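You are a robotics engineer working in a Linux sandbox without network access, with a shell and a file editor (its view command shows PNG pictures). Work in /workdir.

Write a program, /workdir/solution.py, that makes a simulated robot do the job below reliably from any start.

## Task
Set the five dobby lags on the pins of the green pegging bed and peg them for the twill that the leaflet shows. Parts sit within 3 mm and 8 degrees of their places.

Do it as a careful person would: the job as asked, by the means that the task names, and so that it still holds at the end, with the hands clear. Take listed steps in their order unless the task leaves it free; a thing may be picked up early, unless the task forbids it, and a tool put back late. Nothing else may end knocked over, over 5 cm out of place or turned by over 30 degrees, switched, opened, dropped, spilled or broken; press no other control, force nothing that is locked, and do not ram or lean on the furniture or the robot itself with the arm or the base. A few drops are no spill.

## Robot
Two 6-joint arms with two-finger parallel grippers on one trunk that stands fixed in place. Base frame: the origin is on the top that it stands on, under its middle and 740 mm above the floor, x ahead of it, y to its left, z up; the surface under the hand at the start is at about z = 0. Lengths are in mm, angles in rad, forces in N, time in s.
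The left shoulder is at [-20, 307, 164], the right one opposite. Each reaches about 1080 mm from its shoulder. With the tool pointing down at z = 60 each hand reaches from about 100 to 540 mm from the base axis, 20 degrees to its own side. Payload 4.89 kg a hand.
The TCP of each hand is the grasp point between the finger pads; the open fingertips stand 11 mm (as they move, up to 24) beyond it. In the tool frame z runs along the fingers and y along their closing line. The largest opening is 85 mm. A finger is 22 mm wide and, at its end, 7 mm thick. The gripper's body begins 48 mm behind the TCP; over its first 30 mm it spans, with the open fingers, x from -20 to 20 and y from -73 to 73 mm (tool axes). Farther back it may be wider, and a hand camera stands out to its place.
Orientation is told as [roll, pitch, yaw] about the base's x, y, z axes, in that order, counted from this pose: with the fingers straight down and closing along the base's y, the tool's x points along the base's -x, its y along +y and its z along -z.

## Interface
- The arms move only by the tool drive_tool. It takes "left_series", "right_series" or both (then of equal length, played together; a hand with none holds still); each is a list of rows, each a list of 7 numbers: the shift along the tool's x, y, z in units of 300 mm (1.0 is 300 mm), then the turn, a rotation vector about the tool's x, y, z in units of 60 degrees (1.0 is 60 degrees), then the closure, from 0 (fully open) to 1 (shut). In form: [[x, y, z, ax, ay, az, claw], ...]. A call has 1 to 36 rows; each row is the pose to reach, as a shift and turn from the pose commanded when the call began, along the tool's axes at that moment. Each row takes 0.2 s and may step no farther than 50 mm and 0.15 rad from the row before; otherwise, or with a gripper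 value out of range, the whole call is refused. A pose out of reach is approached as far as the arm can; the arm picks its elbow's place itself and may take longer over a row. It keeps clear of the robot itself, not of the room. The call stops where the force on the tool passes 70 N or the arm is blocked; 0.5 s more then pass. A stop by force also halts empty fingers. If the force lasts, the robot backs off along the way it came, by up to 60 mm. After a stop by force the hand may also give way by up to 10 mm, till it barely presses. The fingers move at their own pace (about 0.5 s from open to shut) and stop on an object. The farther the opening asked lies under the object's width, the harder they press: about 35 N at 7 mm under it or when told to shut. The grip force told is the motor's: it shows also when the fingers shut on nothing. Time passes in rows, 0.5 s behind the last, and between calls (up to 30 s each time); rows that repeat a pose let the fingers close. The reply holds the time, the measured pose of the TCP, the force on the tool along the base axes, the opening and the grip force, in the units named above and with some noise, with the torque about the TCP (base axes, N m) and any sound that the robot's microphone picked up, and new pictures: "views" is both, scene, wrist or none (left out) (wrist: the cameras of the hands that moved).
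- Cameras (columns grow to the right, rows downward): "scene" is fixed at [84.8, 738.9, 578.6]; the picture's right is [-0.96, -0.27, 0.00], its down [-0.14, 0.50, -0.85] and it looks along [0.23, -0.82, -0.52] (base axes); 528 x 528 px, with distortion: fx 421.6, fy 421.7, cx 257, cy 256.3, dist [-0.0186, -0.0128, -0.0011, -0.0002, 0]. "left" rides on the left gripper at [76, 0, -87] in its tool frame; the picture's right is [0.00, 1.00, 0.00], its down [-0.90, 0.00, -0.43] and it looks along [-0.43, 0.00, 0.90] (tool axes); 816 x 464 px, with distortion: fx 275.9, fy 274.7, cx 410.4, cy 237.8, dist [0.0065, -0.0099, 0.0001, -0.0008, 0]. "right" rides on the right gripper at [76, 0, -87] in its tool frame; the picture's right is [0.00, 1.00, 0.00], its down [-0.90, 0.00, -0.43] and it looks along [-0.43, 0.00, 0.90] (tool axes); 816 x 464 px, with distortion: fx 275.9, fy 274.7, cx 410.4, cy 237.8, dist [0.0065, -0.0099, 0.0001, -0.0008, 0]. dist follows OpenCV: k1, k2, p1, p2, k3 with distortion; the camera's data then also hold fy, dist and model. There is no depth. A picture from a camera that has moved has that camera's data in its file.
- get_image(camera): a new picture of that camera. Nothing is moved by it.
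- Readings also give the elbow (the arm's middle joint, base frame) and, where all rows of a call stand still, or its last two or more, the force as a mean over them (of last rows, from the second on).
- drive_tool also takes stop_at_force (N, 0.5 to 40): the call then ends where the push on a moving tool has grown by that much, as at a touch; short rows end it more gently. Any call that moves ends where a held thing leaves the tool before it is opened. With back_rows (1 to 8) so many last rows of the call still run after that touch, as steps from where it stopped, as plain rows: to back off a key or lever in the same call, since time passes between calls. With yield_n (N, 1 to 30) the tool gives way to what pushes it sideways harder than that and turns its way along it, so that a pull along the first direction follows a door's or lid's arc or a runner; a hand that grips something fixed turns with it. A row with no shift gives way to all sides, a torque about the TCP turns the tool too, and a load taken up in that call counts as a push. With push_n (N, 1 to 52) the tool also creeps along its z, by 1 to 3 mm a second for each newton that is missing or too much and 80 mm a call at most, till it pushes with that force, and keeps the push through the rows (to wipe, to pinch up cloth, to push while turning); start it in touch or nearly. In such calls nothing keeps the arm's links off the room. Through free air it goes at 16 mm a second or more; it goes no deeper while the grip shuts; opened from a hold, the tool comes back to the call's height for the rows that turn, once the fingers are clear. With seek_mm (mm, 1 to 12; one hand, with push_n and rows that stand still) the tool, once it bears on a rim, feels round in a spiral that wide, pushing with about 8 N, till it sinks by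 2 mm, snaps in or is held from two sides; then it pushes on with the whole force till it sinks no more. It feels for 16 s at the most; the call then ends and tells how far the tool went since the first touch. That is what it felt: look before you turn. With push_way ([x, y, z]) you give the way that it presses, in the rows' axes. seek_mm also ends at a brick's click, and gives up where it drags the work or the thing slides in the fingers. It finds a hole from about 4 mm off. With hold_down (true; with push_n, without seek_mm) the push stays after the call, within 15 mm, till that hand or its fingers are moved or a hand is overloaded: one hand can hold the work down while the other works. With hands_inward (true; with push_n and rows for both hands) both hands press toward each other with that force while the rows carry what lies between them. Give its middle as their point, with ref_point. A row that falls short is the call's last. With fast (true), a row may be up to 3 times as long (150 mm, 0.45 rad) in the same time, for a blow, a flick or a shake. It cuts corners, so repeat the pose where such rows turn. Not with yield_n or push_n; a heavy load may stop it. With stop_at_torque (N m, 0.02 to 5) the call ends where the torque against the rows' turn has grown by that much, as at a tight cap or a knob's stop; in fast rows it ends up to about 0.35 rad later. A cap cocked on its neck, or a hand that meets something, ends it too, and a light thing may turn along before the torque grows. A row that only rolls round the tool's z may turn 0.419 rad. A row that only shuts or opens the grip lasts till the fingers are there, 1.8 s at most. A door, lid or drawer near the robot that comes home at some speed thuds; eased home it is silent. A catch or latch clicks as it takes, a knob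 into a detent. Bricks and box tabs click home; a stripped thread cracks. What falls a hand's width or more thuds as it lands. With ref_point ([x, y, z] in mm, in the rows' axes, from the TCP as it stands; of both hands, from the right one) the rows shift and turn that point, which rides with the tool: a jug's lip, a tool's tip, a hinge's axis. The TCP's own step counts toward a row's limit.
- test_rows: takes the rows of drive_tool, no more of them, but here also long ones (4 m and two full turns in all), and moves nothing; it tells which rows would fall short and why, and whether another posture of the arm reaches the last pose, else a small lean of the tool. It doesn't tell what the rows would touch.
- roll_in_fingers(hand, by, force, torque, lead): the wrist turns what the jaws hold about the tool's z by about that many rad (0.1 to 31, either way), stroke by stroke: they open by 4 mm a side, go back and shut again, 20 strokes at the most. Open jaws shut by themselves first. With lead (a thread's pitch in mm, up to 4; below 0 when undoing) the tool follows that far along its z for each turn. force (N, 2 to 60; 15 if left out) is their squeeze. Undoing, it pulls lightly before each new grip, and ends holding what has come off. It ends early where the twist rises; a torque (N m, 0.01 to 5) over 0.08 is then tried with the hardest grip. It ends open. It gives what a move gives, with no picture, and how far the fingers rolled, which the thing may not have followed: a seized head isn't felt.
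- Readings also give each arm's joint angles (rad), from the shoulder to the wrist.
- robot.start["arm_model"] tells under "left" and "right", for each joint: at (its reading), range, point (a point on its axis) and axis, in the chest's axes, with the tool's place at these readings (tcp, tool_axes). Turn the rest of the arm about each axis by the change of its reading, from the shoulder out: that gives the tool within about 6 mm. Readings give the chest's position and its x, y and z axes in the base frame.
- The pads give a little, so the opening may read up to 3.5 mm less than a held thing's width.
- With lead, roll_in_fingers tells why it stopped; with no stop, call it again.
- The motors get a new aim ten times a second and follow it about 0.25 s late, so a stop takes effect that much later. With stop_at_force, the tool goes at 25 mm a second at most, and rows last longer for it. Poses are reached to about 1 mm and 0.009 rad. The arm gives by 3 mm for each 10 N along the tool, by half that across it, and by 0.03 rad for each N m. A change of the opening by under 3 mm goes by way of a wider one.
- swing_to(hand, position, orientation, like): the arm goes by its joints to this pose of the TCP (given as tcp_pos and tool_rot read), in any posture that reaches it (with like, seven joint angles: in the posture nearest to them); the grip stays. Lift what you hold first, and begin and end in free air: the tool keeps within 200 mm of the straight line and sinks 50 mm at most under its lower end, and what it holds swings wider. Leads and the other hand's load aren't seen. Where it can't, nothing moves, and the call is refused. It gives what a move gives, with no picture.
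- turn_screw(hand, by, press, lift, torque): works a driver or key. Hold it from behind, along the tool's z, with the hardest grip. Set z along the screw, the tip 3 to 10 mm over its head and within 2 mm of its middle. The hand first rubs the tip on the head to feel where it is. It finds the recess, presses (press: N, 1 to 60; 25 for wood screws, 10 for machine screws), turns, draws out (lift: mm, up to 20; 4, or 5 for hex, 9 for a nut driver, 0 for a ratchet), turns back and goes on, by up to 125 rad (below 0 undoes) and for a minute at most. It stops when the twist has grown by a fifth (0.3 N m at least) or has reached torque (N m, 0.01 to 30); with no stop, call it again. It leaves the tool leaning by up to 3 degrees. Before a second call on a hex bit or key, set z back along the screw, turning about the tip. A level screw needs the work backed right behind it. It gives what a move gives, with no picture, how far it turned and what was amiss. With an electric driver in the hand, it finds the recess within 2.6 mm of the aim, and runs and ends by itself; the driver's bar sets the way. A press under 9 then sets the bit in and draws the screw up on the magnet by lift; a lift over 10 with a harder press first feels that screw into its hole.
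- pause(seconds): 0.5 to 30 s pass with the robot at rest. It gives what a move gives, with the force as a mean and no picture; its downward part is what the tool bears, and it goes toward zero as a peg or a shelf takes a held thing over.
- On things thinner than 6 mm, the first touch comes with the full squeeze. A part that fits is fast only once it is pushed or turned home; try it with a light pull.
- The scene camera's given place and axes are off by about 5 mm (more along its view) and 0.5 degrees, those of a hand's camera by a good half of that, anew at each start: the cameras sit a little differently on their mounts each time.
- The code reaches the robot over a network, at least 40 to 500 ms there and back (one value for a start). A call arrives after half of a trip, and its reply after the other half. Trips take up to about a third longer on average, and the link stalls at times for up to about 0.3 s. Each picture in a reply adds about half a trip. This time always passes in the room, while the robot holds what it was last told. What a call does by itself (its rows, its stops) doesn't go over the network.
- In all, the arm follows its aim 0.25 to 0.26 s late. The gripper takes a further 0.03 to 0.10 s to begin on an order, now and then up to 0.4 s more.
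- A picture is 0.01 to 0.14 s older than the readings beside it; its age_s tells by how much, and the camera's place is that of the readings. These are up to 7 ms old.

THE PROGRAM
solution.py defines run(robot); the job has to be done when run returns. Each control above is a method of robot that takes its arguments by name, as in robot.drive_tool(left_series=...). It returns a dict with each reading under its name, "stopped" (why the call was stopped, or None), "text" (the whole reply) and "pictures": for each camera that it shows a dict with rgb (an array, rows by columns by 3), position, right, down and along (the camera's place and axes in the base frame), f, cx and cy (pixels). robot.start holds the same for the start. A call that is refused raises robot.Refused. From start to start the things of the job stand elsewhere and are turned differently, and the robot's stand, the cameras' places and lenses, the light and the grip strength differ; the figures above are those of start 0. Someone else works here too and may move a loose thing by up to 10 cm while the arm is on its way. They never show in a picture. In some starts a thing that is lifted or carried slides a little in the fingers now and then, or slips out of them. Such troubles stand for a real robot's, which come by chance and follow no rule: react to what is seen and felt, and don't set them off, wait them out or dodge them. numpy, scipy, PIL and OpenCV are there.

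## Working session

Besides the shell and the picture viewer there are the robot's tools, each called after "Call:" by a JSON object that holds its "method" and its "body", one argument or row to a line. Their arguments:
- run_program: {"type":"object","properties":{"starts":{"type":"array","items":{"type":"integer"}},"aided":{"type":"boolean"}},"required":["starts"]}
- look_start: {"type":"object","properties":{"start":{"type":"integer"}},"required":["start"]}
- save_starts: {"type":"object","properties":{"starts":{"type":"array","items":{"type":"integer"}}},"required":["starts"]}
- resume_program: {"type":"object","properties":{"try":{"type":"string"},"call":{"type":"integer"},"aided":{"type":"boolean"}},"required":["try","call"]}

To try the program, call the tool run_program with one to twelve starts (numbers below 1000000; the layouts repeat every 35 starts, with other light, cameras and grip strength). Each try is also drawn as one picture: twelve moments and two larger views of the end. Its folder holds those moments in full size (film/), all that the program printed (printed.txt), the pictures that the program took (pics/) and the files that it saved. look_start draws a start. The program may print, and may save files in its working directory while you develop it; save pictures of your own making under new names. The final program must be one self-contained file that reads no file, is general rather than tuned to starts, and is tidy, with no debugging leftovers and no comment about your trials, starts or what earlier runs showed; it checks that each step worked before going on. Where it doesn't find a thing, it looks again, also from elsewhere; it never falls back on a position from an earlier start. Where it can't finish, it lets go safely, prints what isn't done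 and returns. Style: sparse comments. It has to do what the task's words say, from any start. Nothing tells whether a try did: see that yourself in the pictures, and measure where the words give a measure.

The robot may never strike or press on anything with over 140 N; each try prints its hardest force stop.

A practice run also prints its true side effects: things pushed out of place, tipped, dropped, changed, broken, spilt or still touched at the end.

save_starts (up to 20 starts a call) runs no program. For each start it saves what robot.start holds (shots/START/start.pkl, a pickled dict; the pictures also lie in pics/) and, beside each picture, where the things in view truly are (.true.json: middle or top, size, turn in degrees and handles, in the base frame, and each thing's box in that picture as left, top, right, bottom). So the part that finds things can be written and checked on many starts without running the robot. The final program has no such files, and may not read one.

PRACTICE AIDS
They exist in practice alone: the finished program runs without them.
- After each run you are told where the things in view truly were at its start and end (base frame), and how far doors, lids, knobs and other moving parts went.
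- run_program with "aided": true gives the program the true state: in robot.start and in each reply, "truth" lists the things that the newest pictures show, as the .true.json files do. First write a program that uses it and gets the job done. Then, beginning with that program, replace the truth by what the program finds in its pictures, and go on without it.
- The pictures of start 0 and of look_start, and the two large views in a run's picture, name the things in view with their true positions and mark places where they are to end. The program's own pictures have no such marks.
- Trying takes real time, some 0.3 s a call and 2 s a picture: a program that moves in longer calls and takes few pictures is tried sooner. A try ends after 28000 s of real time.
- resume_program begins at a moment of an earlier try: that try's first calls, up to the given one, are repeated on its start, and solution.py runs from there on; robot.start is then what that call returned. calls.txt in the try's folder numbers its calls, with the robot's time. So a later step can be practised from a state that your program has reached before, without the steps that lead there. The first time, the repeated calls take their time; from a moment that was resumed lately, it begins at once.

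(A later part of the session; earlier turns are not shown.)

```bash
cd /workdir && cat src/a_geom.py src/b_view.py
```

```text
"""Sets five dobby lags on the pegging bed and pegs them as the leaflet shows.

Lengths are in mm, angles in rad, poses are 4 x 4 matrices in the base frame.
"""
import heapq
from contextlib import suppress
from dataclasses import dataclass, replace
from functools import lru_cache
from itertools import islice, product

import cv2
import numpy as np
from scipy.optimize import minimize
from scipy.spatial.transform import Rotation

X, Y, Z = np.eye(3)
HANDS = ("left", "right")
SIDE = {"left": 1, "right": -1}


class Trouble(Exception):
    """A step did not work."""


# ---------------------------------------------------------------- geometry

def pose(p=(0, 0, 0), rpy=(0, 0, 0)):
    T = np.eye(4)
    T[:3, :3] = Rotation.from_euler("xyz", rpy).as_matrix()
    T[:3, 3] = p
    return T


def frame(p, x, z):
    """The pose at p with the axis z, and its x axis as near to x as may be."""
    z = unit(z)
    y = unit(np.cross(z, x))
    T = np.eye(4)
    T[:3] = np.stack([np.cross(y, z), y, z, p], 1)
    return T


def nudge(d):
    T = np.eye(4)
    T[:3, :3] = cv2.Rodrigues(np.array(d[3:6], float))[0]
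    T[:3, 3] = d[:3]
    return T


def difference(A, B):
    """The nudge that leads from A to B."""
    D = np.linalg.inv(A) @ B
    return np.r_[D[:3, 3], Rotation.from_matrix(D[:3, :3]).as_rotvec()]


def shifted(T, by):
    T = T.copy()
    T[..., :3, 3] += by
    return T


def apply(T, points):
    return np.asarray(points, float) @ np.swapaxes(T[..., :3, :3], -1, -2) + T[..., None, :3, 3]


def norm(v):
    return np.linalg.norm(v, axis=-1)


def unit(v):
    return np.asarray(v, float) / (norm(v)[..., None] + 1e-12)


def dot(a, b):
    return (a * b).sum(-1)


def apart(A, B):
    """The distance and the angle between two poses."""
    cos = (np.einsum("...ij,...ij->...", A[..., :3, :3], B[..., :3, :3]) - 1) / 2
    return norm(A[..., :3, 3] - B[..., :3, 3]), np.arccos(np.clip(cos, -1, 1))


def corners(low, high):
    return np.array(list(product(*zip(low, high))), float)


def skin(low, high, step):
    """Points on the faces of a box."""
    axes = [np.linspace(a, b, int(np.ceil((b - a) / step)) + 1) for a, b in zip(low, high)]
    points = np.array(list(product(*axes)))
    return points[((points == low) | (points == high)).any(1)]


def segment_distance(a, b, c, d):
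    u, v, w = b - a, d - c, a - c
    uu, uv, vv, uw, vw = dot(u, u), dot(u, v), dot(v, v), dot(u, w), dot(v, w)
    s = np.clip((uv * vw - vv * uw) / (uu * vv - uv * uv + 1e-6), 0, 1)
    t = np.clip((uv * s + vw) / (vv + 1e-9), 0, 1)
    s = np.clip((uv * t - uw) / (uu + 1e-9), 0, 1)
    return norm(w + s[..., None] * u - t[..., None] * v)


class Solid:
    """A box, grown all round by a radius."""

    def __init__(self, T, low, high, radius=0.0):
        self.T = T @ pose(np.add(low, high) / 2)
        self.half, self.radius = np.subtract(high, low) / 2, radius
        self.centre, self.extent = self.T[:3, 3], np.abs(self.T[:3, :3]) @ self.half + radius

    def distance(self, points):
        d = np.abs((points - self.centre) @ self.T[:3, :3]) - self.half
        return norm(np.maximum(d, 0)) + np.minimum(d.max(-1), 0) - self.radius


# ---------------------------------------------------------------- the robot's shape

TOOL_DOWN = pose(rpy=(0, np.pi, 0))
UPPER_ARM, FOREARM, OFFSET, WRIST, TOOL = 425, 392, 134, 100, 242
JOINT_LOW = np.array([-2.9, -1.59, 0.2, -1.05, 0.3, -2.98])
JOINT_HIGH = np.array([2.9, 1.89, 2.8, 4.7, 2.84, 2.98])
LINKS = dict(base=75, shoulder=60, housing=60, upper=50, elbow=65, fore=38, wrist1=40, wrist2=40,
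             wrist3=40, knuckles=22, link_a=20, link_b=20, finger_a=12, finger_b=12, camera=20, plug=20)
RADII = np.array(list(LINKS.values()), float)
GRIPPER = list(LINKS)[9:]
TRUNK = (np.array([[-12.0, 0, 0], [-3, 0, 130]]), np.array([[-12.0, 0, 60], [-215, 0, 1000]]),
         np.array([77.0, 25]))
POSTS, POST_RADII = np.array([(60.0, 420, 0), (60, -420, 0), (-12, 0, 0)]), np.array([99, 99, 59])
SELF_GAPS = np.array([
    (list(LINKS).index(a), list(LINKS).index(b), gap) for some, others, gap in (
        (GRIPPER + ["wrist3"], ["base", "shoulder", "housing", "upper"], 30),
        (GRIPPER, ["fore", "elbow"], 39),
        (["wrist2"], ["shoulder", "housing", "upper"], 45),
        (["wrist1"], ["base", "shoulder", "housing"], 38)) for a in some for b in others]).T


def tool_pose(p, rpy=(0, 0, 0)):
    return pose(p, rpy) @ TOOL_DOWN


def shoulder(hand):
    return POSTS[HANDS.index(hand)] + 164 * Z


def gap_to_feet(points):
    """The distance of points from the rims that stand out round the arms' bases and the trunk."""
    out = norm(points[..., None, :2] - POSTS[:, :2]) - POST_RADII
    off = np.abs(points[..., 2:] - 50) - 17
    return (np.hypot(np.maximum(out, 0), np.maximum(off, 0)) + np.minimum(np.maximum(out, off), 0)).min(-1)


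def arm_plane(hand, azimuth):
    c, s = np.cos(azimuth)[..., None], np.sin(azimuth)[..., None]
    return c * X + s * Y, SIDE[hand] * (s * X - c * Y)


def forward(hand, q):
    """The tool's poses and the ends of the links for joint angles q."""
    def toward(angle):
        return np.sin(angle)[..., None] * out + np.cos(angle)[..., None] * Z

    out, across = arm_plane(hand, -SIDE[hand] * q[..., 0])
    base = shoulder(hand) + 0 * out
    elbow = base + UPPER_ARM * toward(q[..., 1])
    end = elbow + FOREARM * toward(q[..., 1] + q[..., 2])
    pitch = q[..., 1] + q[..., 2] - q[..., 3]
    axis5 = toward(pitch + np.pi / 2)
    wrist = end + OFFSET * across + WRIST * axis5
    z = np.cos(q[..., 4:5]) * across - np.sin(q[..., 4:5]) * toward(pitch)
    x = SIDE[hand] * np.sin(q[..., 5:]) * np.cross(z, axis5) - np.cos(q[..., 5:]) * axis5
    T = np.tile(np.eye(4), q.shape[:-1] + (1, 1))
    T[..., :3, :] = np.stack([x, np.cross(z, x), z, wrist + TOOL * z], -1)
    arm = np.stack([base - 164 * Z, base - 70 * Z, base - 60 * Z, base + 20 * Z,
                    base + 40 * across, base + 155 * across,
                    base + 138 * across, 0.06 * base + 0.94 * elbow + 138 * across,
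                    elbow + 27 * across, elbow + 147 * across, elbow + 7 * across, end + 7 * across,
                    end - 13 * across, end + 127 * across, wrist - 120 * axis5, wrist], -2)
    tool = apply(T, [(0, 0, -262), (0, 0, -125), (0, -55, -85), (0, 55, -85), (0, -58, -85), (0, -58, -45),
                     (0, 58, -85), (0, 58, -45), (0, -49, -30), (0, -49, 2), (0, 49, -30), (0, 49, 2),
                     (40, 0, -115), (82, 0, -100), (-40, 0, -112), (-40, 0, -90)])
    ends = np.concatenate([arm, tool], -2)
    return T, ends[..., 0::2, :], ends[..., 1::2, :]


def inverse(hand, T, slack=0.0):
    """Joint angles of the elbow-up posture; NaN where there are none."""
    x, z = T[..., :3, 0], T[..., :3, 2]
    d = T[..., :3, 3] - TOOL * z - shoulder(hand)
    with np.errstate(invalid="ignore"):
        azimuth = np.arctan2(d[..., 1], d[..., 0]) + SIDE[hand] * np.arcsin(OFFSET / norm(d[..., :2]))
        out, across = arm_plane(hand, azimuth)
        pitch = np.arctan2(-dot(z, out), -z[..., 2])
        axis5 = np.cos(pitch)[..., None] * out - np.sin(pitch)[..., None] * Z
        end = d - WRIST * axis5
        r, h = dot(end, out), end[..., 2]
        bend = np.arccos((r * r + h * h - UPPER_ARM ** 2 - FOREARM ** 2) / (2 * UPPER_ARM * FOREARM))
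        lift = np.arctan2(r, h) - np.arctan2(FOREARM * np.sin(bend), UPPER_ARM + FOREARM * np.cos(bend))
        q = np.stack([-SIDE[hand] * azimuth, lift, bend, lift + bend - pitch, np.arccos(dot(z, across)),
                      np.arctan2(SIDE[hand] * dot(x, np.cross(z, axis5)), -dot(x, axis5))], -1)
        return np.where(((q > JOINT_LOW - slack) & (q < JOINT_HIGH + slack)).all(-1)[..., None], q, np.nan)


def link_gap(one, other):
    """The least gap between two arms, each given by the ends of its links."""
    d = segment_distance(one[0][..., None, :], one[1][..., None, :],
                         other[0][..., None, :, :], other[1][..., None, :, :])
    return (d - RADII[:, None] - RADII).min((-1, -2))


def fingertip(opening):
    """How far the fingertips stand beyond the TCP."""
    return float(np.interp(opening, [0, 24, 42, 64, 85], [24, 23.7, 21.7, 17.5, 11]))


def gripper_boxes(opening):
    """Boxes round the gripper in the tool frame; the first eight make up the fingers."""
    tip, y = fingertip(opening), opening / 2
    finger = [((-8.5, y, tip - 2.5), (8.5, y + 7, tip)), ((-11, y, tip - 38), (11, y + 7, tip - 2.5)),
              ((-7.5, y + 7, tip - 13), (7.5, y + 11.5, tip - 6.5)),
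              ((-7.5, y + 7, tip - 38), (7.5, y + 13.5, tip - 13))]
    links = [((-14, y, tip - 50), (14, y + 24, tip - 38)), ((-19, min(y, 9), -62), (19, y + 34, tip - 50)),
             ((-19, 0, -100), (19, 62 + y / 3, -55))]

    def both(boxes):
        return boxes + [((a[0], -b[1], a[2]), (b[0], -a[1], b[2])) for a, b in boxes]

    return both(finger) + both(links) + [
        ((-30, -38, -100), (30, 38, -50)), ((-38, -38, -150), (38, 38, -90)),
        ((-55, -18, -122), (-30, 18, -78)), ((38, -25, -122), (100, 25, -80))]


@lru_cache(None)
def gripper_points(opening, step):
    return np.vstack([skin(*box, step if k < 8 else 2 * step + 2)
                      for k, box in enumerate(gripper_boxes(opening))])


# ---------------------------------------------------------------- pictures

class Camera:
    """What is learnt about one camera: its error on the mount and its colour cast."""

    def __init__(self):
        self.error = np.eye(4)
        self.cast = np.ones(3, np.float32)


class View:
    """One picture without distortion, and what the robot hides in it."""

    def __init__(self, name, reply, camera):
        picture = reply["pictures"][name]
        self.name, self.camera = name, camera
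        self.f = np.array([picture["f"], picture.get("fy", picture["f"])])
        self.centre = np.array([picture["cx"], picture["cy"]])
        K = np.array([[self.f[0], 0, self.centre[0]], [0, self.f[1], self.centre[1]], [0, 0, 1]])
        self.size = picture["rgb"].shape[1::-1]
        maps = cv2.initUndistortRectifyMap(K, np.array(picture.get("dist", np.zeros(5)), float), None, K,
                                           self.size, cv2.CV_32FC1)
        self.raw = cv2.remap(picture["rgb"], *maps, cv2.INTER_CUBIC, borderMode=cv2.BORDER_REPLICATE)
        self.given = frame(picture["position"], picture["right"], picture["along"])
        self.links = [forward(h, joints(reply, h))[1:] for h in HANDS]
        if name in HANDS:
            self.tool, self.opening = measured_pose(reply, name), reply[name + "_opening"]
        self.held, self.cache = [], {}

    @property
    def T(self):
        return self.given @ self.camera.error

    def project(self, points, T=None):
        T = self.T if T is None else T
        v = (points - T[:3, 3]) @ T[:3, :3]
        return v[..., :2] / np.maximum(v[..., 2:], 1) * self.f + self.centre

    def rays(self, pixels):
        xy = (pixels - self.centre) / self.f
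        return np.concatenate([xy, np.ones_like(xy[..., :1])], -1) @ self.T[:3, :3].T

    def on_plane(self, pixels, z):
        rays, eye = self.rays(pixels), self.T[:3, 3]
        return eye + rays * (z - eye[2]) / np.minimum(rays[..., 2:], -1e-3)

    def free(self, leaflet=None):
        """1 where the view is blocked neither by the robot nor by the leaflet."""
        key = ("free", leaflet is None)
        if key not in self.cache:
            w, h = self.size
            grid = np.stack(np.meshgrid(np.arange(2.5, w, 6), np.arange(2.5, h, 6)), -1)
            eye, rays = self.T[:3, 3], unit(self.rays(grid))
            free = np.ones(grid.shape[:2], bool)
            capsules = list(zip(*TRUNK[:2], (50, 20)))
            for hand, ends in zip(HANDS, self.links):
                capsules += list(zip(*ends, RADII + 8))[:8 if hand == self.name else None]
            far = eye + rays * (eye[2] / np.maximum(-rays[..., 2:], 0.1))
            for a, b, radius in capsules:
                free &= segment_distance(eye, far, a, b) > radius
            mask = cv2.resize(free.astype(np.uint8), None, fx=6, fy=6,
                              interpolation=cv2.INTER_NEAREST)[:h, :w].copy()
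            mask = cv2.copyMakeBorder(mask, 0, h - mask.shape[0], 0, w - mask.shape[1], cv2.BORDER_REPLICATE)
            if self.name in HANDS:
                for box in gripper_boxes(self.opening)[:-3]:
                    self.fill(mask, apply(self.tool, skin(*box, 200)), 0, rim=1)
            for piece in self.held + ([] if leaflet is None else leaflet_pieces(leaflet)):
                self.fill(mask, piece, 0, rim=3)
            mask[:2] = mask[-2:] = mask[:, :2] = mask[:, -2:] = 0
            self.cache[key] = mask.astype(np.float32)
        return self.cache[key]

    def hide(self, pieces):
        """From now on these convex pieces block the view too."""
        self.held, self.cache = pieces, {}

    def fill(self, image, points, value, rim=0, origin=(0, 0)):
        """Paints the convex hull of the points that lie before the camera."""
        points = points[(points - self.T[:3, 3]) @ self.T[:3, 2] > 8]
        if len(points) > 2:
            hull = cv2.convexHull(np.round((self.project(points) - origin) * 8).astype(np.int32))
            cv2.fillConvexPoly(image, hull, value, shift=3)
            if rim:
                cv2.polylines(image, [hull], True, value, 2 * rim, shift=3)

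    def layer(self, colour):
        key = (colour, self.camera.cast.tobytes())
        if key not in self.cache:
            self.cache[key] = self.raw / self.camera.cast if colour == "rgb" else likeness(
                cv2.GaussianBlur(self.layer("rgb"), (0, 0), 0.7), colour)
        return self.cache[key]

    def sample(self, image, points):
        return sample(image, self.project(points))


def sample(image, pixels):
    flat = np.clip(pixels.reshape(-1, 2), -9, 9999).astype(np.float32)
    padded = np.resize(flat, (len(flat) // 256 + 1, 256, 2))
    values = cv2.remap(image, padded, None, cv2.INTER_LINEAR).reshape((-1,) + image.shape[2:])
    return values[:len(flat)].reshape(pixels.shape[:-1] + image.shape[2:])


def joints(reply, hand):
    return np.delete(np.array(reply[hand + "_joint angles"], float), 2)


def measured_pose(reply, hand):
    return tool_pose(reply[hand + "_tcp_pos"], reply[hand + "_tool_rot"])


def ramp(x, low, high):
    return np.clip((x - low) / (high - low), 0, 1)


def likeness(rgb, colour):
    """How much each pixel is of that colour, from 0 to 1; the bench counts as grey."""
    r, g, b = np.moveaxis(np.log(rgb + 8), -1, 0)
    warm, purple = r - b, r + b - 2 * g
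    return {
        "paper": lambda: b,
        "light": lambda: (r + g) / 2,
        "blue": lambda: ramp(-warm, 0.33, 0.63),
        "bluish": lambda: ramp(-warm, 0.15, 0.35),
        "red": lambda: ramp(purple, 0.2, 0.5) * ramp(warm, 0.1, 0.3),
        "wood": lambda: ramp(warm, 0.2, 0.42) * ramp(purple, 0.4, 0.2),
        "brass": lambda: ramp(warm, 0.05, 0.45) * ramp(purple, 0.4, 0.2),
        "green": lambda: ramp(-purple, 0.05, 0.13) * ramp(warm, 0.25, 0.1),
        "slate": lambda: ramp(-warm, 0.04, 0.16) * ramp(purple, -0.1, -0.03),
    }[colour]()


def balance(views, area):
    """Finds each camera's colour cast from the bench."""
    points = area.grid(12, 0)
    for camera in {v.camera for v in views}:
        rgb = [v.sample(v.raw, points)[v.sample(v.free(area.leaflet), points) > 0.99]
               for v in views if v.camera is camera]
        tint = np.log(np.vstack(rgb) + 8.0)
        tint -= tint[:, 1:2]
        middle = np.median(tint, 0)
        for radius in (0.15, 0.08, 0.08):
            middle = np.median(tint[norm(tint - middle) < radius], 0)
        camera.cast = np.exp(middle).astype(np.float32)


class Area:
    """A part of the bench, to be seen from above."""

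    def __init__(self, leaflet, low, high):
        self.leaflet, self.low, self.high = leaflet, np.array(low, float), np.array(high, float)

    def around(self, point, reach):
        return Area(self.leaflet, point[:2] - reach, point[:2] + reach)

    def holds(self, points):
        return ((points[..., :2] > self.low) & (points[..., :2] < self.high)).all(-1)

    def grid(self, step, z):
        x, y = np.meshgrid(*(np.arange(a, b, step) for a, b in zip(self.low, self.high)), indexing="ij")
        return np.stack([x, y, np.full_like(x, z)], -1)

    def fuse(self, views, colour, step, z, treat=lambda seen: seen):
        """The views' mean of a colour on the plane at height z, and how well each place is seen."""
        points = self.grid(step, z)
        total = weight = np.zeros(points.shape[:2], np.float32)
        for view in views:
            pixels, steep = view.project(points), unit(view.T[:3, 3] - points)[..., 2]
            w = (sample(view.free(self.leaflet), pixels) * steep ** 4).astype(np.float32)
            total, weight = total + w * treat(sample(view.layer(colour), pixels)), weight + w
        return total / (weight + 0.01), weight

    def matches(self, step, z, reach, yaws, *terms, keep_off=(0, 0)):
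        """Scores and places of a pattern, the best first; a term is a fused picture and its weights."""
        span = np.arange(-(reach // step), reach // step + 1) * step
        x, y = np.meshgrid(span, span, indexing="ij")
        points = self.grid(step, z)
        best, turn = np.full(points.shape[:2], -9.0), np.zeros(points.shape[:2])
        for yaw in yaws:
            c, s = np.cos(yaw), np.sin(yaw)
            score = sum(cv2.filter2D(image, -1, np.float32(weights(c * x + s * y, c * y - s * x)),
                                     borderType=cv2.BORDER_CONSTANT) for image, weights in terms)
            best, turn = np.maximum(score, best), np.where(score > best, yaw, turn)
        while True:
            cell = np.unravel_index(best.argmax(), best.shape)
            T = pose(points[cell], (0, 0, turn[cell]))
            yield best[cell], T
            best[within(T, points, keep_off)] = -9


def within(T, points, half):
    return (np.abs((points - T[:3, 3]) @ T[:3, :2]) <= half).all(-1)


def rim(x, y, half_x, half_y, width):
    return mean_over(patch(x, y, half_x + width, half_y + width) - patch(x, y, half_x, half_y))


def patch(x, y, half_x, half_y):
    return ramp(np.maximum(np.abs(x) - half_x, np.abs(y) - half_y), 1.5, -1.5)


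def mean_over(weights):
    return weights / weights.sum()


def dark_spots(light, step):
    """How much darker than their surroundings spots of a hole's size are."""
    return cv2.GaussianBlur(light, (0, 0), 5 / step) - cv2.GaussianBlur(light, (0, 0), 2 / step)


# ---------------------------------------------------------------- fitting shapes to pictures

COLOUR_AXES = dict(wood=(1, 0, -1), brass=(1, 0, -1), red=(1, -1, 0),
                   blue=(-1, 0, 1), bluish=(-1, 0, 1), slate=(-1, 0, 1))


@dataclass
class Marks:
    """Points of a shape, where a view shows them, and the direction in which that is known."""
    view: View
    points: np.ndarray
    pixels: np.ndarray
    normals: np.ndarray
    sought: int

    def misses(self, T, camera=None):
        return dot(self.view.project(apply(T, self.points), camera) - self.pixels, self.normals)


def outline(view, T, parts, step):
    """Points along the outline of convex parts, with their outward normals in the picture."""
    flat = [view.project(apply(T, part)).astype(np.float32) for part in parts]
    hulls = [cv2.convexHull(pixels, returnPoints=False).ravel() for pixels in flat]
    points, normals = [], []
    for k, (part, pixels, i) in enumerate(zip(parts, flat, hulls)):
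        j = np.roll(i, -1)
        lengths = np.minimum(norm(pixels[j] - pixels[i]), 900)
        ends = np.cumsum(lengths)
        along = np.arange(step / 2, ends[-1], step)
        e = np.searchsorted(ends, along)
        share = ((ends[e] - along) / lengths[e])[:, None]
        found = part[i[e]] * share + part[j[e]] * (1 - share)
        keep = np.ones(len(found), bool)
        for m in set(range(len(parts))) - {k}:
            keep &= np.array([cv2.pointPolygonTest(flat[m][hulls[m]], tuple(p), True) < -1.5
                              for p in view.project(apply(T, found))], bool)
        points.append(found[keep])
        normals.append((unit(pixels[j[e]] - pixels[i[e]])[:, ::-1] * (1, -1))[keep])
    return np.vstack(points), np.vstack(normals)


def edges(view, T, parts, colour, reach, step):
    """Where the colour ends near the shape's outline, to a part of a pixel."""
    points, normals = outline(view, T, parts, step)
    pixels = view.project(apply(T, points))
    free = view.free()
    seen = np.minimum(sample(free, pixels - 2 * normals), sample(free, pixels + 2 * normals)) > 0.99
    points, normals, pixels = points[seen], normals[seen], pixels[seen]
    offsets = np.arange(-reach - 3, reach + 3.1, 0.5)
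    lines = pixels[:, None] + offsets[:, None] * normals[:, None]
    like = sample(view.layer(colour), lines)
    drops = np.lib.stride_tricks.sliding_window_view(like, 13, 1) @ (np.sign(np.arange(6, -7, -1)) / 6)
    k = (drops - 0.1 * np.abs(offsets[6:-6]) / reach).argmax(1)
    rows = np.arange(len(k))
    tint = sample(view.layer("rgb"), lines[rows[:, None], k[:, None] + np.arange(1, 12)]) @ COLOUR_AXES[colour]
    inner, outer = tint[:, :2].mean(1, keepdims=True), tint[:, -2:].mean(1, keepdims=True)
    cover = np.clip((tint - outer) / np.maximum(inner - outer, 1), -0.1, 1.1).sum(1)
    pixels = pixels + normals * (offsets[k + 6] + (cover - 5.5) / 2)[:, None]
    good = (drops[rows, k] > 0.35) & ((inner - outer)[:, 0] > 3) & (sample(free, pixels + 2 * normals) > 0.99)
    return Marks(view, points[good], pixels[good], normals[good], len(points))


def holes(view, T, centres, gate):
    """Where the dark holes are seen that lie near the centres on the shape's x-y plane."""
    span = np.arange(-gate - 9, gate + 9.1, 0.5)
    square = np.stack([*np.meshgrid(span, span, indexing="ij"), np.zeros((len(span),) * 2)], -1)
    free = view.free()
    extent = corners((-5, -5, 0), (5, 5, 0))
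    seen = [c for c in centres if view.sample(free, apply(T, c + extent)).min() > 0.99]
    points, pixels = [], []
    for centre in seen:
        dark = dark_spots(view.sample(view.layer("light"), apply(T, centre + square)), 0.5)
        inner = dark[18:-18, 18:-18] - 0.002 * norm(square[18:-18, 18:-18])
        i, j = np.add(np.unravel_index(inner.argmax(), inner.shape), 18)
        near = np.s_[i - 7:i + 8, j - 7:j + 8]
        weights = np.maximum(dark[near] - 0.6 * dark[i, j], 0)
        if dark[i, j] > 0.09 and weights[1:-1, 1:-1].sum() > 0.9 * weights.sum():
            points.append(centre)
            pixels.append(view.project(apply(T, [centre + np.tensordot(mean_over(weights), square[near])]))[0])
    return Marks(view, np.repeat(np.reshape(points, (-1, 3)), 2, 0), np.repeat(np.reshape(pixels, (-1, 2)), 2, 0),
                 np.tile(np.eye(2), (len(points), 1)), 2 * len(seen))


def adjust(misses, x, spread, scale):
    """Robust least squares for x, which is believed to lie within about spread of zero."""
    spread = np.asarray(spread, float)
    loose = np.flatnonzero(spread)
    steps = np.diag(spread)[loose]
    for _ in range(4):
        r = misses(x)
        J = np.stack([misses(x + 1e-3 * step) - r for step in steps], 1) / 1e-3
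        weighted = J.T / (1 + (r / scale) ** 2)
        x = x - np.linalg.solve(weighted @ J + np.eye(len(loose)), weighted @ r + x[loose] / spread[loose]) @ steps
    return x


def refine(T, find, reaches, spread):
    """Moves a shape onto the marks that find(pose, reach) gives; tells what share of them then fits."""
    x = np.zeros(6)
    for reach in reaches:
        marks = find(T @ nudge(x), reach)
        x = adjust(lambda x: np.concatenate([m.misses(T @ nudge(x)) for m in marks]), x, spread, reach / 4)
    T = T @ nudge(x)
    return T, sum((np.abs(m.misses(T)) < 1.2).sum() for m in marks) / (sum(m.sought for m in marks) + 3)


def overlap(views, T, parts, colour):
    """How well a shape covers the patch of its colour, from 0 to 1."""
    both = either = 1e-6
    for view in views:
        margin = 5 * view.f[0] / norm(T[:3, 3] - view.T[:3, 3])
        pixels = view.project(apply(T, np.vstack(parts)))
        low, high = np.clip([pixels.min(0) - margin, pixels.max(0) + margin], 0, view.size).astype(int)
        if (high > low).all():
            crop = np.s_[low[1]:high[1], low[0]:high[0]]
            free, like = view.free()[crop], view.layer(colour)[crop]
            shape = np.zeros(free.shape, np.uint8)
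            for part in parts:
                view.fill(shape, apply(T, part), 1, origin=low)
            near = cv2.distanceTransform(1 - shape, cv2.DIST_L2, 3) < margin
            both += (free * like * shape).sum()
            either += (free * np.maximum(like * near, shape)).sum()
    return both / (either + 5)
```

```bash
cd /workdir && cat src/e_things.py src/f_parts.py
```

```text
# ---------------------------------------------------------------- lags
# A lag's frame lies in the middle of its top face, with x along it.

LAG_LOW, LAG_HIGH = np.array([-108.0, -12, -16]), np.array([108.0, 12, 0])
LAG = [np.vstack([corners(LAG_LOW + 1.0 * (1 - axis), LAG_HIGH - 1.0 * (1 - axis)) for axis in np.eye(3)])]
LAG_HOLES = np.outer(HOLE_X, X) - 1.3 * Z


def lag_holes(views):
    return lambda T, reach: [holes(v, T, LAG_HOLES, reach) for v in views]


def lag_edges(views):
    return lambda T, reach: [edges(v, T, LAG, "wood", reach, 14) for v in views]


def rolled(T, roll):
    """A lag's pose turned about the lag's own middle line."""
    return T @ pose((0, 0, -8), (roll, 0, 0)) @ pose((0, 0, 8))


def fit_lag(views, guess):
    """How well the lag near the guess fits, and its pose: its holes give its line, its outline the rest."""
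    def cover(T):
        return overlap(views, T, LAG, "wood")

    def slid(T, step):
        return max((T @ pose((x, 0, 0)) for x in range(-84, 85, step)),
                   key=lambda U: cover(U) - 1e-4 * norm(U[:3, 3] - guess[:3, 3]))

    spread, along = (8, 8, 8, 0, 0.08, 0.08), guess[:3, 0]
    level = frame(guess[:3, 3] - 8 * guess[:3, 2], along, np.cross(along, np.cross(Z, along))) @ pose((0, 0, 8))
    T = slid(refine(level, lag_holes(views), (10, 6, 3), spread)[0], 28)
    T, fits = refine(T, lag_holes(views), (4, 3), spread)
    tipped = max((T @ pose(rpy=(roll, 0, 0)) for roll in np.arange(-0.7, 0.71, 0.07)), key=cover)
    T = tipped if apart(T, tipped)[1] > 0.27 else T
    score = cover(T) * (fits > 0.4)
    if score > 0.83:
        return score, T
    on_side = refine(slid(rolled(level, np.pi / 2), 12), lag_edges(views), (14, 8, 5, 3), spread)[0]
    return max((score, T), (cover(on_side) - 0.06, on_side), key=lambda fit: fit[0])


def find_lags(views, area, bed, seated):
    """The lags in the area, but for those in seated."""
    wood, seen = area.fuse(views, "wood", 3, 17)
    points = area.grid(3, 17)
    wood[within(bed @ pose((0, -98, 0)), points, (110, 11))] = 0

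    def bar(x, y):
        return mean_over(patch(x, y, 106, 9)) - 0.4 * rim(x, y, 112, 16, 7)

    found = []
    for score, guess in area.matches(3, 20, 123, np.radians(np.arange(0, 180, 3)),
                                     (wood + np.float32(0.3) * (seen < 0.01), bar), keep_off=(190, 17)):
        if score < 0.42:
            return found
        if wood[within(guess, points, (106, 9))].mean() > 0.3:
            seeing = [v for v in views if v.sample(v.free(area.leaflet), apply(guess, LAG_HOLES)).sum() > 2]
            fits, T = fit_lag(seeing or views, guess)
            lag = Lag("wood", T)
            if fits > 0.65 and 3 < lag.middle[2] < 62 and not any(lag.meets(other) for other in found + seated):
                found.append(lag)
                wood[within(T, points, (114, 20))] = 0


# ---------------------------------------------------------------- pegs
# A peg's frame lies where head and shank meet, with z toward the head.

HEAD, SHANK, HEAD_RADIUS, SHANK_RADIUS = 18, 13, 6.25, 3.85
COLOURS = ("blue", "red")


def turned(*profile):
    angles = np.arange(24) * np.pi / 12
    return np.vstack([np.c_[r * np.cos(angles), r * np.sin(angles), np.full(24, z)] for r, z in profile])


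PEG = [turned((HEAD_RADIUS, 0), (HEAD_RADIUS, 16), (4.8, HEAD)),
       turned((2.6, -SHANK), (SHANK_RADIUS, -10.5), (SHANK_RADIUS, 0))]


def peg_heads(views, area, colour, seated):
    """Points that show the colour in all the views that see them, the seated pegs aside."""
    heights = np.arange(4.0, 58, 2)[:, None]
    lines = []
    for view in views:
        mask = (view.layer(colour) > 0.5) & (view.free(area.leaflet) > 0)
        depth = cv2.GaussianBlur(cv2.distanceTransform(np.uint8(mask), cv2.DIST_L2, 5), (0, 0), 1)
        for pixel in np.argwhere((depth > 1) & (depth == cv2.dilate(depth, np.ones((7, 7)))))[:, ::-1]:
            line = view.on_plane(pixel, heights)
            radius = depth[pixel[1], pixel[0]] * (line[8] - view.T[:3, 3]) @ view.T[:3, 2] / view.f[0]
            if 2 < radius < 13 and area.holds(line[8]) and all(
                    segment_distance(*line[[0, -1]], *peg.core) > 8 for peg in seated):
                lines.append(line)
    if not lines:
        return []
    lines = np.array(lines)
    seen = np.array([v.sample(v.free(area.leaflet), lines) > 0.99 for v in views])
    shown = (seen * [v.sample(cv2.GaussianBlur(v.layer(colour), (0, 0), 1.5), lines) for v in views]).sum(0)
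    support = shown / (seen.sum(0) + 0.5) - 1e-3 * np.abs(heights[:, 0] - 22)
    heads = []
    for k in np.argsort(-support.max(1)):
        point = lines[k, support[k].argmax()]
        if support[k].max() > 0.5 and all(norm(point - head) > 9 for head in heads):
            heads.append(point)
    return heads


def peg_edges(views, colour, shape=PEG):
    return lambda T, reach: [edges(v, T, shape, colour, reach, 2.5) for v in views]


def fit_peg(views, head, colour):
    """How well a peg with its head near that point fits, and its pose; upright and level are the likeliest."""
    views = [v for v in views if v.sample(v.free(), head) > 0.99]
    axes = np.array([[np.cos(a) * np.cos(e), np.sin(a) * np.cos(e), np.sin(e)] for e in (0, -0.45, 0.45, 0.9)
                     for a in np.arange(24) * np.pi / 12] + [-Z])
    shanks = head - axes[:, None] * np.array([[7], [11], [15], [19]])
    shown = sum(v.sample(v.layer(colour), shanks).mean(1) for v in views) - 9 * (shanks[:, -1, 2] < -1)
    tried = [Z]
    for axis in axes[np.argsort(-shown)]:
        if len(tried) < 4 and (np.dot(tried, axis) < 0.75).all():
            tried.append(axis)

    def fitted(point, axis, turns, bonus=0.0):
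        T = frame(point, X if abs(axis[2]) > 0.99 else -Z, axis)
        T = refine(T, peg_edges(views, colour), (6, 4, 2, 2), (5, 5, 5, *turns, 0))[0]
        return overlap(views, T, PEG, colour) + bonus, T

    fits = [fitted(head - back * Z, Z, (0, 0), 0.03) for back in (1, 15)]
    fits += [fitted(head - 8 * axis, axis, (0, 0) if abs(axis[2]) > 0.99 else (0.3, 0.3)) for axis in tried]
    if max(score for score, _ in fits) < 0.85:
        fits += [fitted(head + up * Z, -Z, (0, 0)) for up in (-6, 2, 15)]
    score, T = max(fits, key=lambda fit: fit[0])
    if abs(T[2, 2]) < 0.99 and score < 0.87:
        middle, axis = apply(T, [3 * Z])[0], T[:3, 2]
        for other in (-axis, axis * (-1, -1, 1), axis * (1, 1, -1)):
            fits.append(fitted(middle - 3 * other, other, (0.3, 0.3)))
    T = max(fits, key=lambda fit: fit[0])[1]
    if abs(T[2, 2]) < 0.99:
        fits.append(fitted(T[:3, 3], unit(T[:3, 2] * (1, 1, 0)), (0.3, 0), 0.03))
    return max(fits, key=lambda fit: fit[0])


def find_pegs(views, area, seated):
    """The pegs in the area, but for those in seated."""
    found = list(seated)
    for colour in COLOURS:
        fits = []
        for head in peg_heads(views, area, colour, seated):
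            if all(peg.solid().distance(head) > 1 for peg in seated + [peg for score, peg in fits if score > 0.85]):
                score, T = fit_peg(views, head, colour)
                fits.append((score, Peg(colour, T)))
        for score, peg in sorted(fits, key=lambda fit: -fit[0]):
            if score > 0.5 and peg.core[:, 2].min() > -2 and not any(peg.meets(other) for other in found):
                found.append(peg)
    return found[len(seated):]


# ---------------------------------------------------------------- the rack, the board and the side wall
# The rack's frame lies in the middle of the top of its bars, with x along them.

RACK_HOLES = np.array(list(product((-55, 0, 55), (-90, -30, 30, 90), [-1.0])))
RACK_TOP, PLATE = 24, 9
BOARD = [corners((-119.5, -134.5, 0.5), (119.5, 134.5, PLATE - 0.5))]


def fit_rack(views, rack, reaches):
    return refine(rack, lambda T, reach: [holes(v, T, RACK_HOLES, reach) for v in views], reaches,
                  (5, 5, 0, 0, 0, 0.04))


def find_rack(views, area):
    slate = area.fuse(views, "slate", 3, PLATE)[0]
    spots = area.fuse(views, "light", 3, RACK_TOP, lambda light: np.clip(dark_spots(light, 3), -0.15, 0.15))[0]

    def pattern(x, y):
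        return mean_over(sum(patch(x - a, y - b, 2, 2) for a, b, _ in RACK_HOLES))

    score, rack = next(area.matches(
        3, RACK_TOP, 174, np.radians(np.arange(0, 180, 2)), (8 * spots * slate, pattern),
        (slate, lambda x, y: mean_over(patch(x, y, 90, 120)) - rim(x, y, 99, 129, 10))))
    rack, fits = fit_rack(views, rack, (6, 4, 3))
    return rack if score > 0.8 and fits > 0.4 else None


def find_board(views, area, rack):
    slate, wood = (area.fuse(views, colour, 4, PLATE)[0] for colour in ("slate", "wood"))
    if rack is not None:
        slate[within(rack, area.grid(4, 0), (100, 130))] = 0
    score, board = next(area.matches(
        4, 0, 200, np.radians(np.arange(0, 180, 3)),
        (slate + wood / 2, lambda x, y: mean_over(patch(x, y, 118, 133)) - rim(x, y, 122, 137, 10))))
    board = refine(board, lambda T, reach: [edges(v, T, BOARD, "slate", reach, 8) for v in views], (6, 4, 3),
                   (5, 5, 0, 0, 0, 0.04))[0]
    return board if score > 0.35 else None


def find_side_wall(views, leaflet):
    """The y of the dark crease between the bench and the wall to the right, if it shows."""
    x, y = leaflet[:2, 3]
    area = Area(leaflet, (x - 300, y - 860), (x + 150, y - 520))
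    valley = area.fuse(views, "light", 3, 0, lambda light: cv2.blur(light, (11, 1)) - cv2.blur(light, (3, 1)))[0]
    depth = np.percentile(valley, 35, axis=0)
    return area.low[1] + 3 * depth.argmax() if depth.max() > 0.04 else None


# ---------------------------------------------------------------- parts and how to hold them

TIP = 23.8
TIP_OUTLINE = np.array([(-11, 0, TIP - 2.5), (-8.5, 0, TIP), (8.5, 0, TIP), (11, 0, TIP - 2.5)])


def tip_height(T):
    return apply(T, TIP_OUTLINE)[..., 2].min(-1)


def tool_turns(leans, yaws, roll=0.0):
    """Poses of the tool with the middle of its fingertips at the origin."""
    poses = np.tile(np.eye(4), (len(leans), 1, 1))
    poses[:, :3, :3] = Rotation.from_euler("xyz", np.c_[np.full(len(leans), roll), leans, yaws]).as_matrix()
    return poses @ TOOL_DOWN @ pose((0, 0, -TIP))


def combinations(*values):
    return np.array(list(product(*values)), float).T


def both_ways(*values):
    return (0,) + values + tuple(-v for v in values)


def heading(v):
    return np.arctan2(v[1], v[0])


@dataclass(eq=False)
class Part:
    """A lag or a peg. Its pose is in the base frame or, while it is held, in the tool frame."""
    colour: str
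    T: np.ndarray
    tries: int = 0

    def at(self, T):
        return replace(self, T=T)

    def seen_from(self, T):
        return self.at(np.linalg.inv(T) @ self.T)

    @property
    def core(self):
        return apply(self.T, self.ends)

    @property
    def axis(self):
        return unit(self.core[1] - self.core[0])

    @property
    def middle(self):
        return self.core.mean(0)

    @property
    def pieces(self):
        return [apply(self.T, piece) for piece in self.shape]

    def meets(self, other):
        """Whether the two are so near that they must be one."""
        return type(self) is type(other) and segment_distance(*self.core, *other.core) < self.radius

    def matches(self, other):
        """Whether the other lies as this one does, end for end or not."""
        off = min(norm(self.core - ends).max() for ends in (other.core, other.core[::-1]))
        return self.colour == other.colour and off < 2.7 and self.T[:3, 2] @ other.T[:3, 2] > 0.99

    def way_out(self):
        """The shift that takes it out from under the rims of the robot's feet."""
        offsets = (np.linspace(*self.core, 40)[:, None] - POSTS) * (1, 1, 0)
        depth = POST_RADII + self.radius - norm(offsets)
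        k = np.unravel_index(depth.argmax(), depth.shape)
        return unit(offsets[k]) * max(depth[k], 0)

    def level_lean(self):
        """The lean of the tool at which the held part lies level."""
        x, y, z = self.axis
        return 0 if abs(y) > 0.7 else np.arctan(z / (x + 1e-9))

    def cover(self, views):
        return overlap(views, self.T, self.shape, self.colour)

    def refit(self, views, reaches, spread):
        return self.at(refine(self.T, self.marks(views), reaches, spread)[0])


class Lag(Part):
    shape, ends, radius, width = LAG, [(-101, 0, -8), (101, 0, -8)], 15, 24
    spins, depth, ledge = (0, np.pi), 15, -16
    spots = [(10, -55, 115), (10, 55, 115)]

    def solid(self):
        return Solid(self.T, LAG_LOW, LAG_HIGH - Z)

    def marks(self, views):
        return lambda T, reach: lag_holes(views)(T, reach) + lag_edges(views)(T, reach)

    def look_yaws(self):
        return heading(self.axis) + combinations(self.spins, both_ways(0.35, 0.7)).sum(0)

    def grasps(self):
        """Groups of tool poses with their costs, and the width that the fingers will shut on."""
        along, deep, lean, yaw = combinations(both_ways(14, 28, 45, 65, 85, 100, 109), (10, 7),
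                                              both_ways(0.3, 0.55), self.spins)
        turns = tool_turns(lean, yaw)
        poses = shifted(turns, np.outer(along, X) - np.outer(deep + 3 * np.abs(lean) + tip_height(turns), Z))
        costs = (along / 45) ** 2 + (10 - deep) / 2 + 4 * np.abs(lean)
        level = frame(self.middle, self.axis, np.cross(self.axis, np.cross(Z, self.axis)))
        if abs(self.T[2, 1]) > 0.9:
            yield level @ pose((0, 0, 13)) @ poses, costs, 16
        else:
            yield self.T @ poses, costs, self.width
            if abs(self.T[2, 1]) > 0.2:
                yield level @ pose((0, 0, 8)) @ poses, costs + 6, 29

    def gripped(self):
        """The pose in the tool frame that the shutting fingers bring it to."""
        along = unit(self.axis * (1, 0, 1))
        face = max((np.cross(along, Y), np.cross(Y, along), Y, -Y), key=self.T[:3, 2].dot)
        return self.at(frame(self.middle * (1, 0, 1), along, face) @ pose((0, 0, 8)))

    def followed(self, view, others):
        """The held lag as the view shows it, or None if it cannot be made out."""
        pads = view.tool @ pose((0, 0, TIP - 5))
        T, fits = max((refine(pads @ pose(rpy=(0, pitch, 0)) @ np.linalg.inv(pads) @ self.T, lag_edges([view]),
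                              (10, 6, 3, 2), (2, 1, 2, 0, 0.1, 0.01)) for pitch in both_ways(0.25, 0.5)),
                      key=lambda fit: fit[1])
        debug("  pitch", fits, difference(self.T, T))  # DEBUG
        seen = self.at(T) if fits > 0.6 and apart(T, self.T)[1] > 0.08 else self
        seen = seen.refit([view], (8, 5, 3, 2), (2, 0, 2, 0, 0.01, 0))
        if seen.cover([view]) < 0.6:
            return None
        return seen if norm(seen.core - self.core).max() > 3.5 else self

    def sits(self, views):
        seen = self.refit(views, (5, 3, 2), (0.7, 0.7, 4, 0, 0.05, 0))
        covers = [overlap(views, seen.T @ pose((x, 0, 0)), LAG, "wood") for x in both_ways(28)]
        debug("  sits", difference(self.T, seen.T), np.array(covers))  # DEBUG
        return self.matches(seen) and covers[0] > max(0.7, max(covers) - 0.02)

    def tipping_roll(self):
        """The roll of the tool at which the held lag falls flat when it is let go."""
        return 0.8 * (abs(self.T[1, 2]) > 0.7)

    def at_rest(self, floor):
        return self.at(frame((*self.middle[:2], floor + 16), self.axis, Z))


class Peg(Part):
    shape, ends, radius, width = PEG, [(0, 0, -8), (0, 0, 13)], 6.5, 2 * HEAD_RADIUS
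    spins, depth, ledge = np.arange(24) * np.pi / 12, SHANK, 0
    spots = [(35, -65, 80), (35, 65, 80)]

    def solid(self):
        return Solid(self.T, (0, 0, -SHANK + 5), (0, 0, HEAD - 4), HEAD_RADIUS)

    def marks(self, views):
        return peg_edges(views, self.colour)

    def look_yaws(self):
        return self.spins[::2]

    def grasps(self):
        """Groups of tool poses with their costs, and the width that the fingers will shut on."""
        def placed(point, offset, lean, yaw, deep=5):
            turns = tool_turns(lean, yaw)
            way = np.c_[np.cos(yaw), np.sin(yaw), 0 * yaw]
            return shifted(turns, point + offset[:, None] * way - np.outer(deep + tip_height(turns), Z))

        ahead = heading(self.axis)
        if abs(self.axis[2]) > 0.97:
            offset, lean, yaw, skew = combinations(both_ways(3, 6), both_ways(0.3, 0.6), self.spins, [0])
            costs = 4 * np.abs(lean)
        else:
            offset, lean, yaw, skew = combinations(
                both_ways(2, 4, 6, 8), both_ways(0.3, 0.6, 0.7, 0.79, 0.87, 0.96, 1.05), (ahead, ahead + np.pi),
                both_ways(0.25))
            costs = np.abs(lean) + 8 * np.abs(skew)
        poses = placed(apply(self.T, [9 * Z])[0], offset, lean, yaw + skew)
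        line = apply(np.linalg.inv(poses) @ self.T, np.outer(np.arange(0.25, 16, 0.5), Z))
        on_pad = (np.abs(line[..., 0]) < 10) & (line[..., 2] < TIP - 1)
        contact = on_pad.sum(1) / 2
        off_centre = np.abs((line[..., 0] * on_pad).sum(1)) / (on_pad.sum(1) + 1e-6)
        costs = costs + 0.5 * np.maximum(11 - contact, 0) + 0.12 * off_centre
        yield poses[contact > 5], costs[contact > 5], self.width

        # Any grip will do to move it to an open spot.
        lying = abs(self.axis[2]) < 0.6
        offset, lean, yaw, deep = combinations(both_ways(2.5, 5, 7), both_ways(0.6, 0.8) if lying else (0.6, -0.6),
                                               self.spins, (5, 2.5) if lying else (2, -6))
        corner = lying * np.sign(lean)
        costs = 4 + np.abs(offset) / 5 + 4 * np.abs(np.cos(yaw)) + (5 - deep) / 2 + np.abs(corner) * (2 + offset ** 2 / 5)
        yield placed(self.middle, offset - 6 * corner, lean, ahead + yaw, deep), costs, 32 if lying else 22

    def gripped(self):
        """The pose in the tool frame that the shutting fingers bring it to."""
        if abs(self.axis[1]) > 0.7:
            return self
        head, axis = apply(self.T, [9 * Z])[0] * (1, 0, 1), unit(self.axis * (1, 0, 1))
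        return self.at(frame(head - 9 * axis, np.cross(Y, axis), axis))

    def followed(self, view, others):
        """The held peg, or None if it has slid. Dark pixels and its glossy top tell nothing."""
        view.hide([other.pieces[0] for other in others] + [apply(self.T, turned((5, HEAD)))])
        shape = np.zeros(view.size[::-1], np.uint8)
        for piece in self.pieces:
            view.fill(shape, piece, 1)
        away = cv2.distanceTransform(1 - shape, cv2.DIST_L2, 3) - cv2.distanceTransform(shape, cv2.DIST_L2, 3)
        like, lit = view.layer(self.colour), ramp(view.layer("rgb")[..., 1], 35, 55)
        bare, stray = (away < -2) * (like < 0.1) * lit, (away > 4) & (away < 20) & (like > 0.7)
        debug("  slide", (view.free() * bare).sum() / shape.sum(), (view.free() * stray).sum() / shape.sum())  # DEBUG
        return self if (view.free() * (bare + stray)).sum() < 0.17 * shape.sum() else None

    def sits(self, views):
        colour = "bluish" if self.colour == "blue" else self.colour  # the wood around dulls it
        T = refine(self.T, peg_edges(views, colour, PEG[:1]), (5, 3, 2), (1, 1, 2, 0, 0, 0))[0]
        debug("  sits", difference(self.T, T)[:3], overlap(views, T, PEG[:1], colour))  # DEBUG
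        return self.matches(self.at(T)) and overlap(views, T, PEG[:1], colour) > 0.75

    def tipping_roll(self):
        return 0

    def at_rest(self, floor):
        return self.at(frame((*self.T[:2, 3], floor + HEAD_RADIUS), -Z, self.axis * (1, 1, 0) + 1e-6 * X))
```

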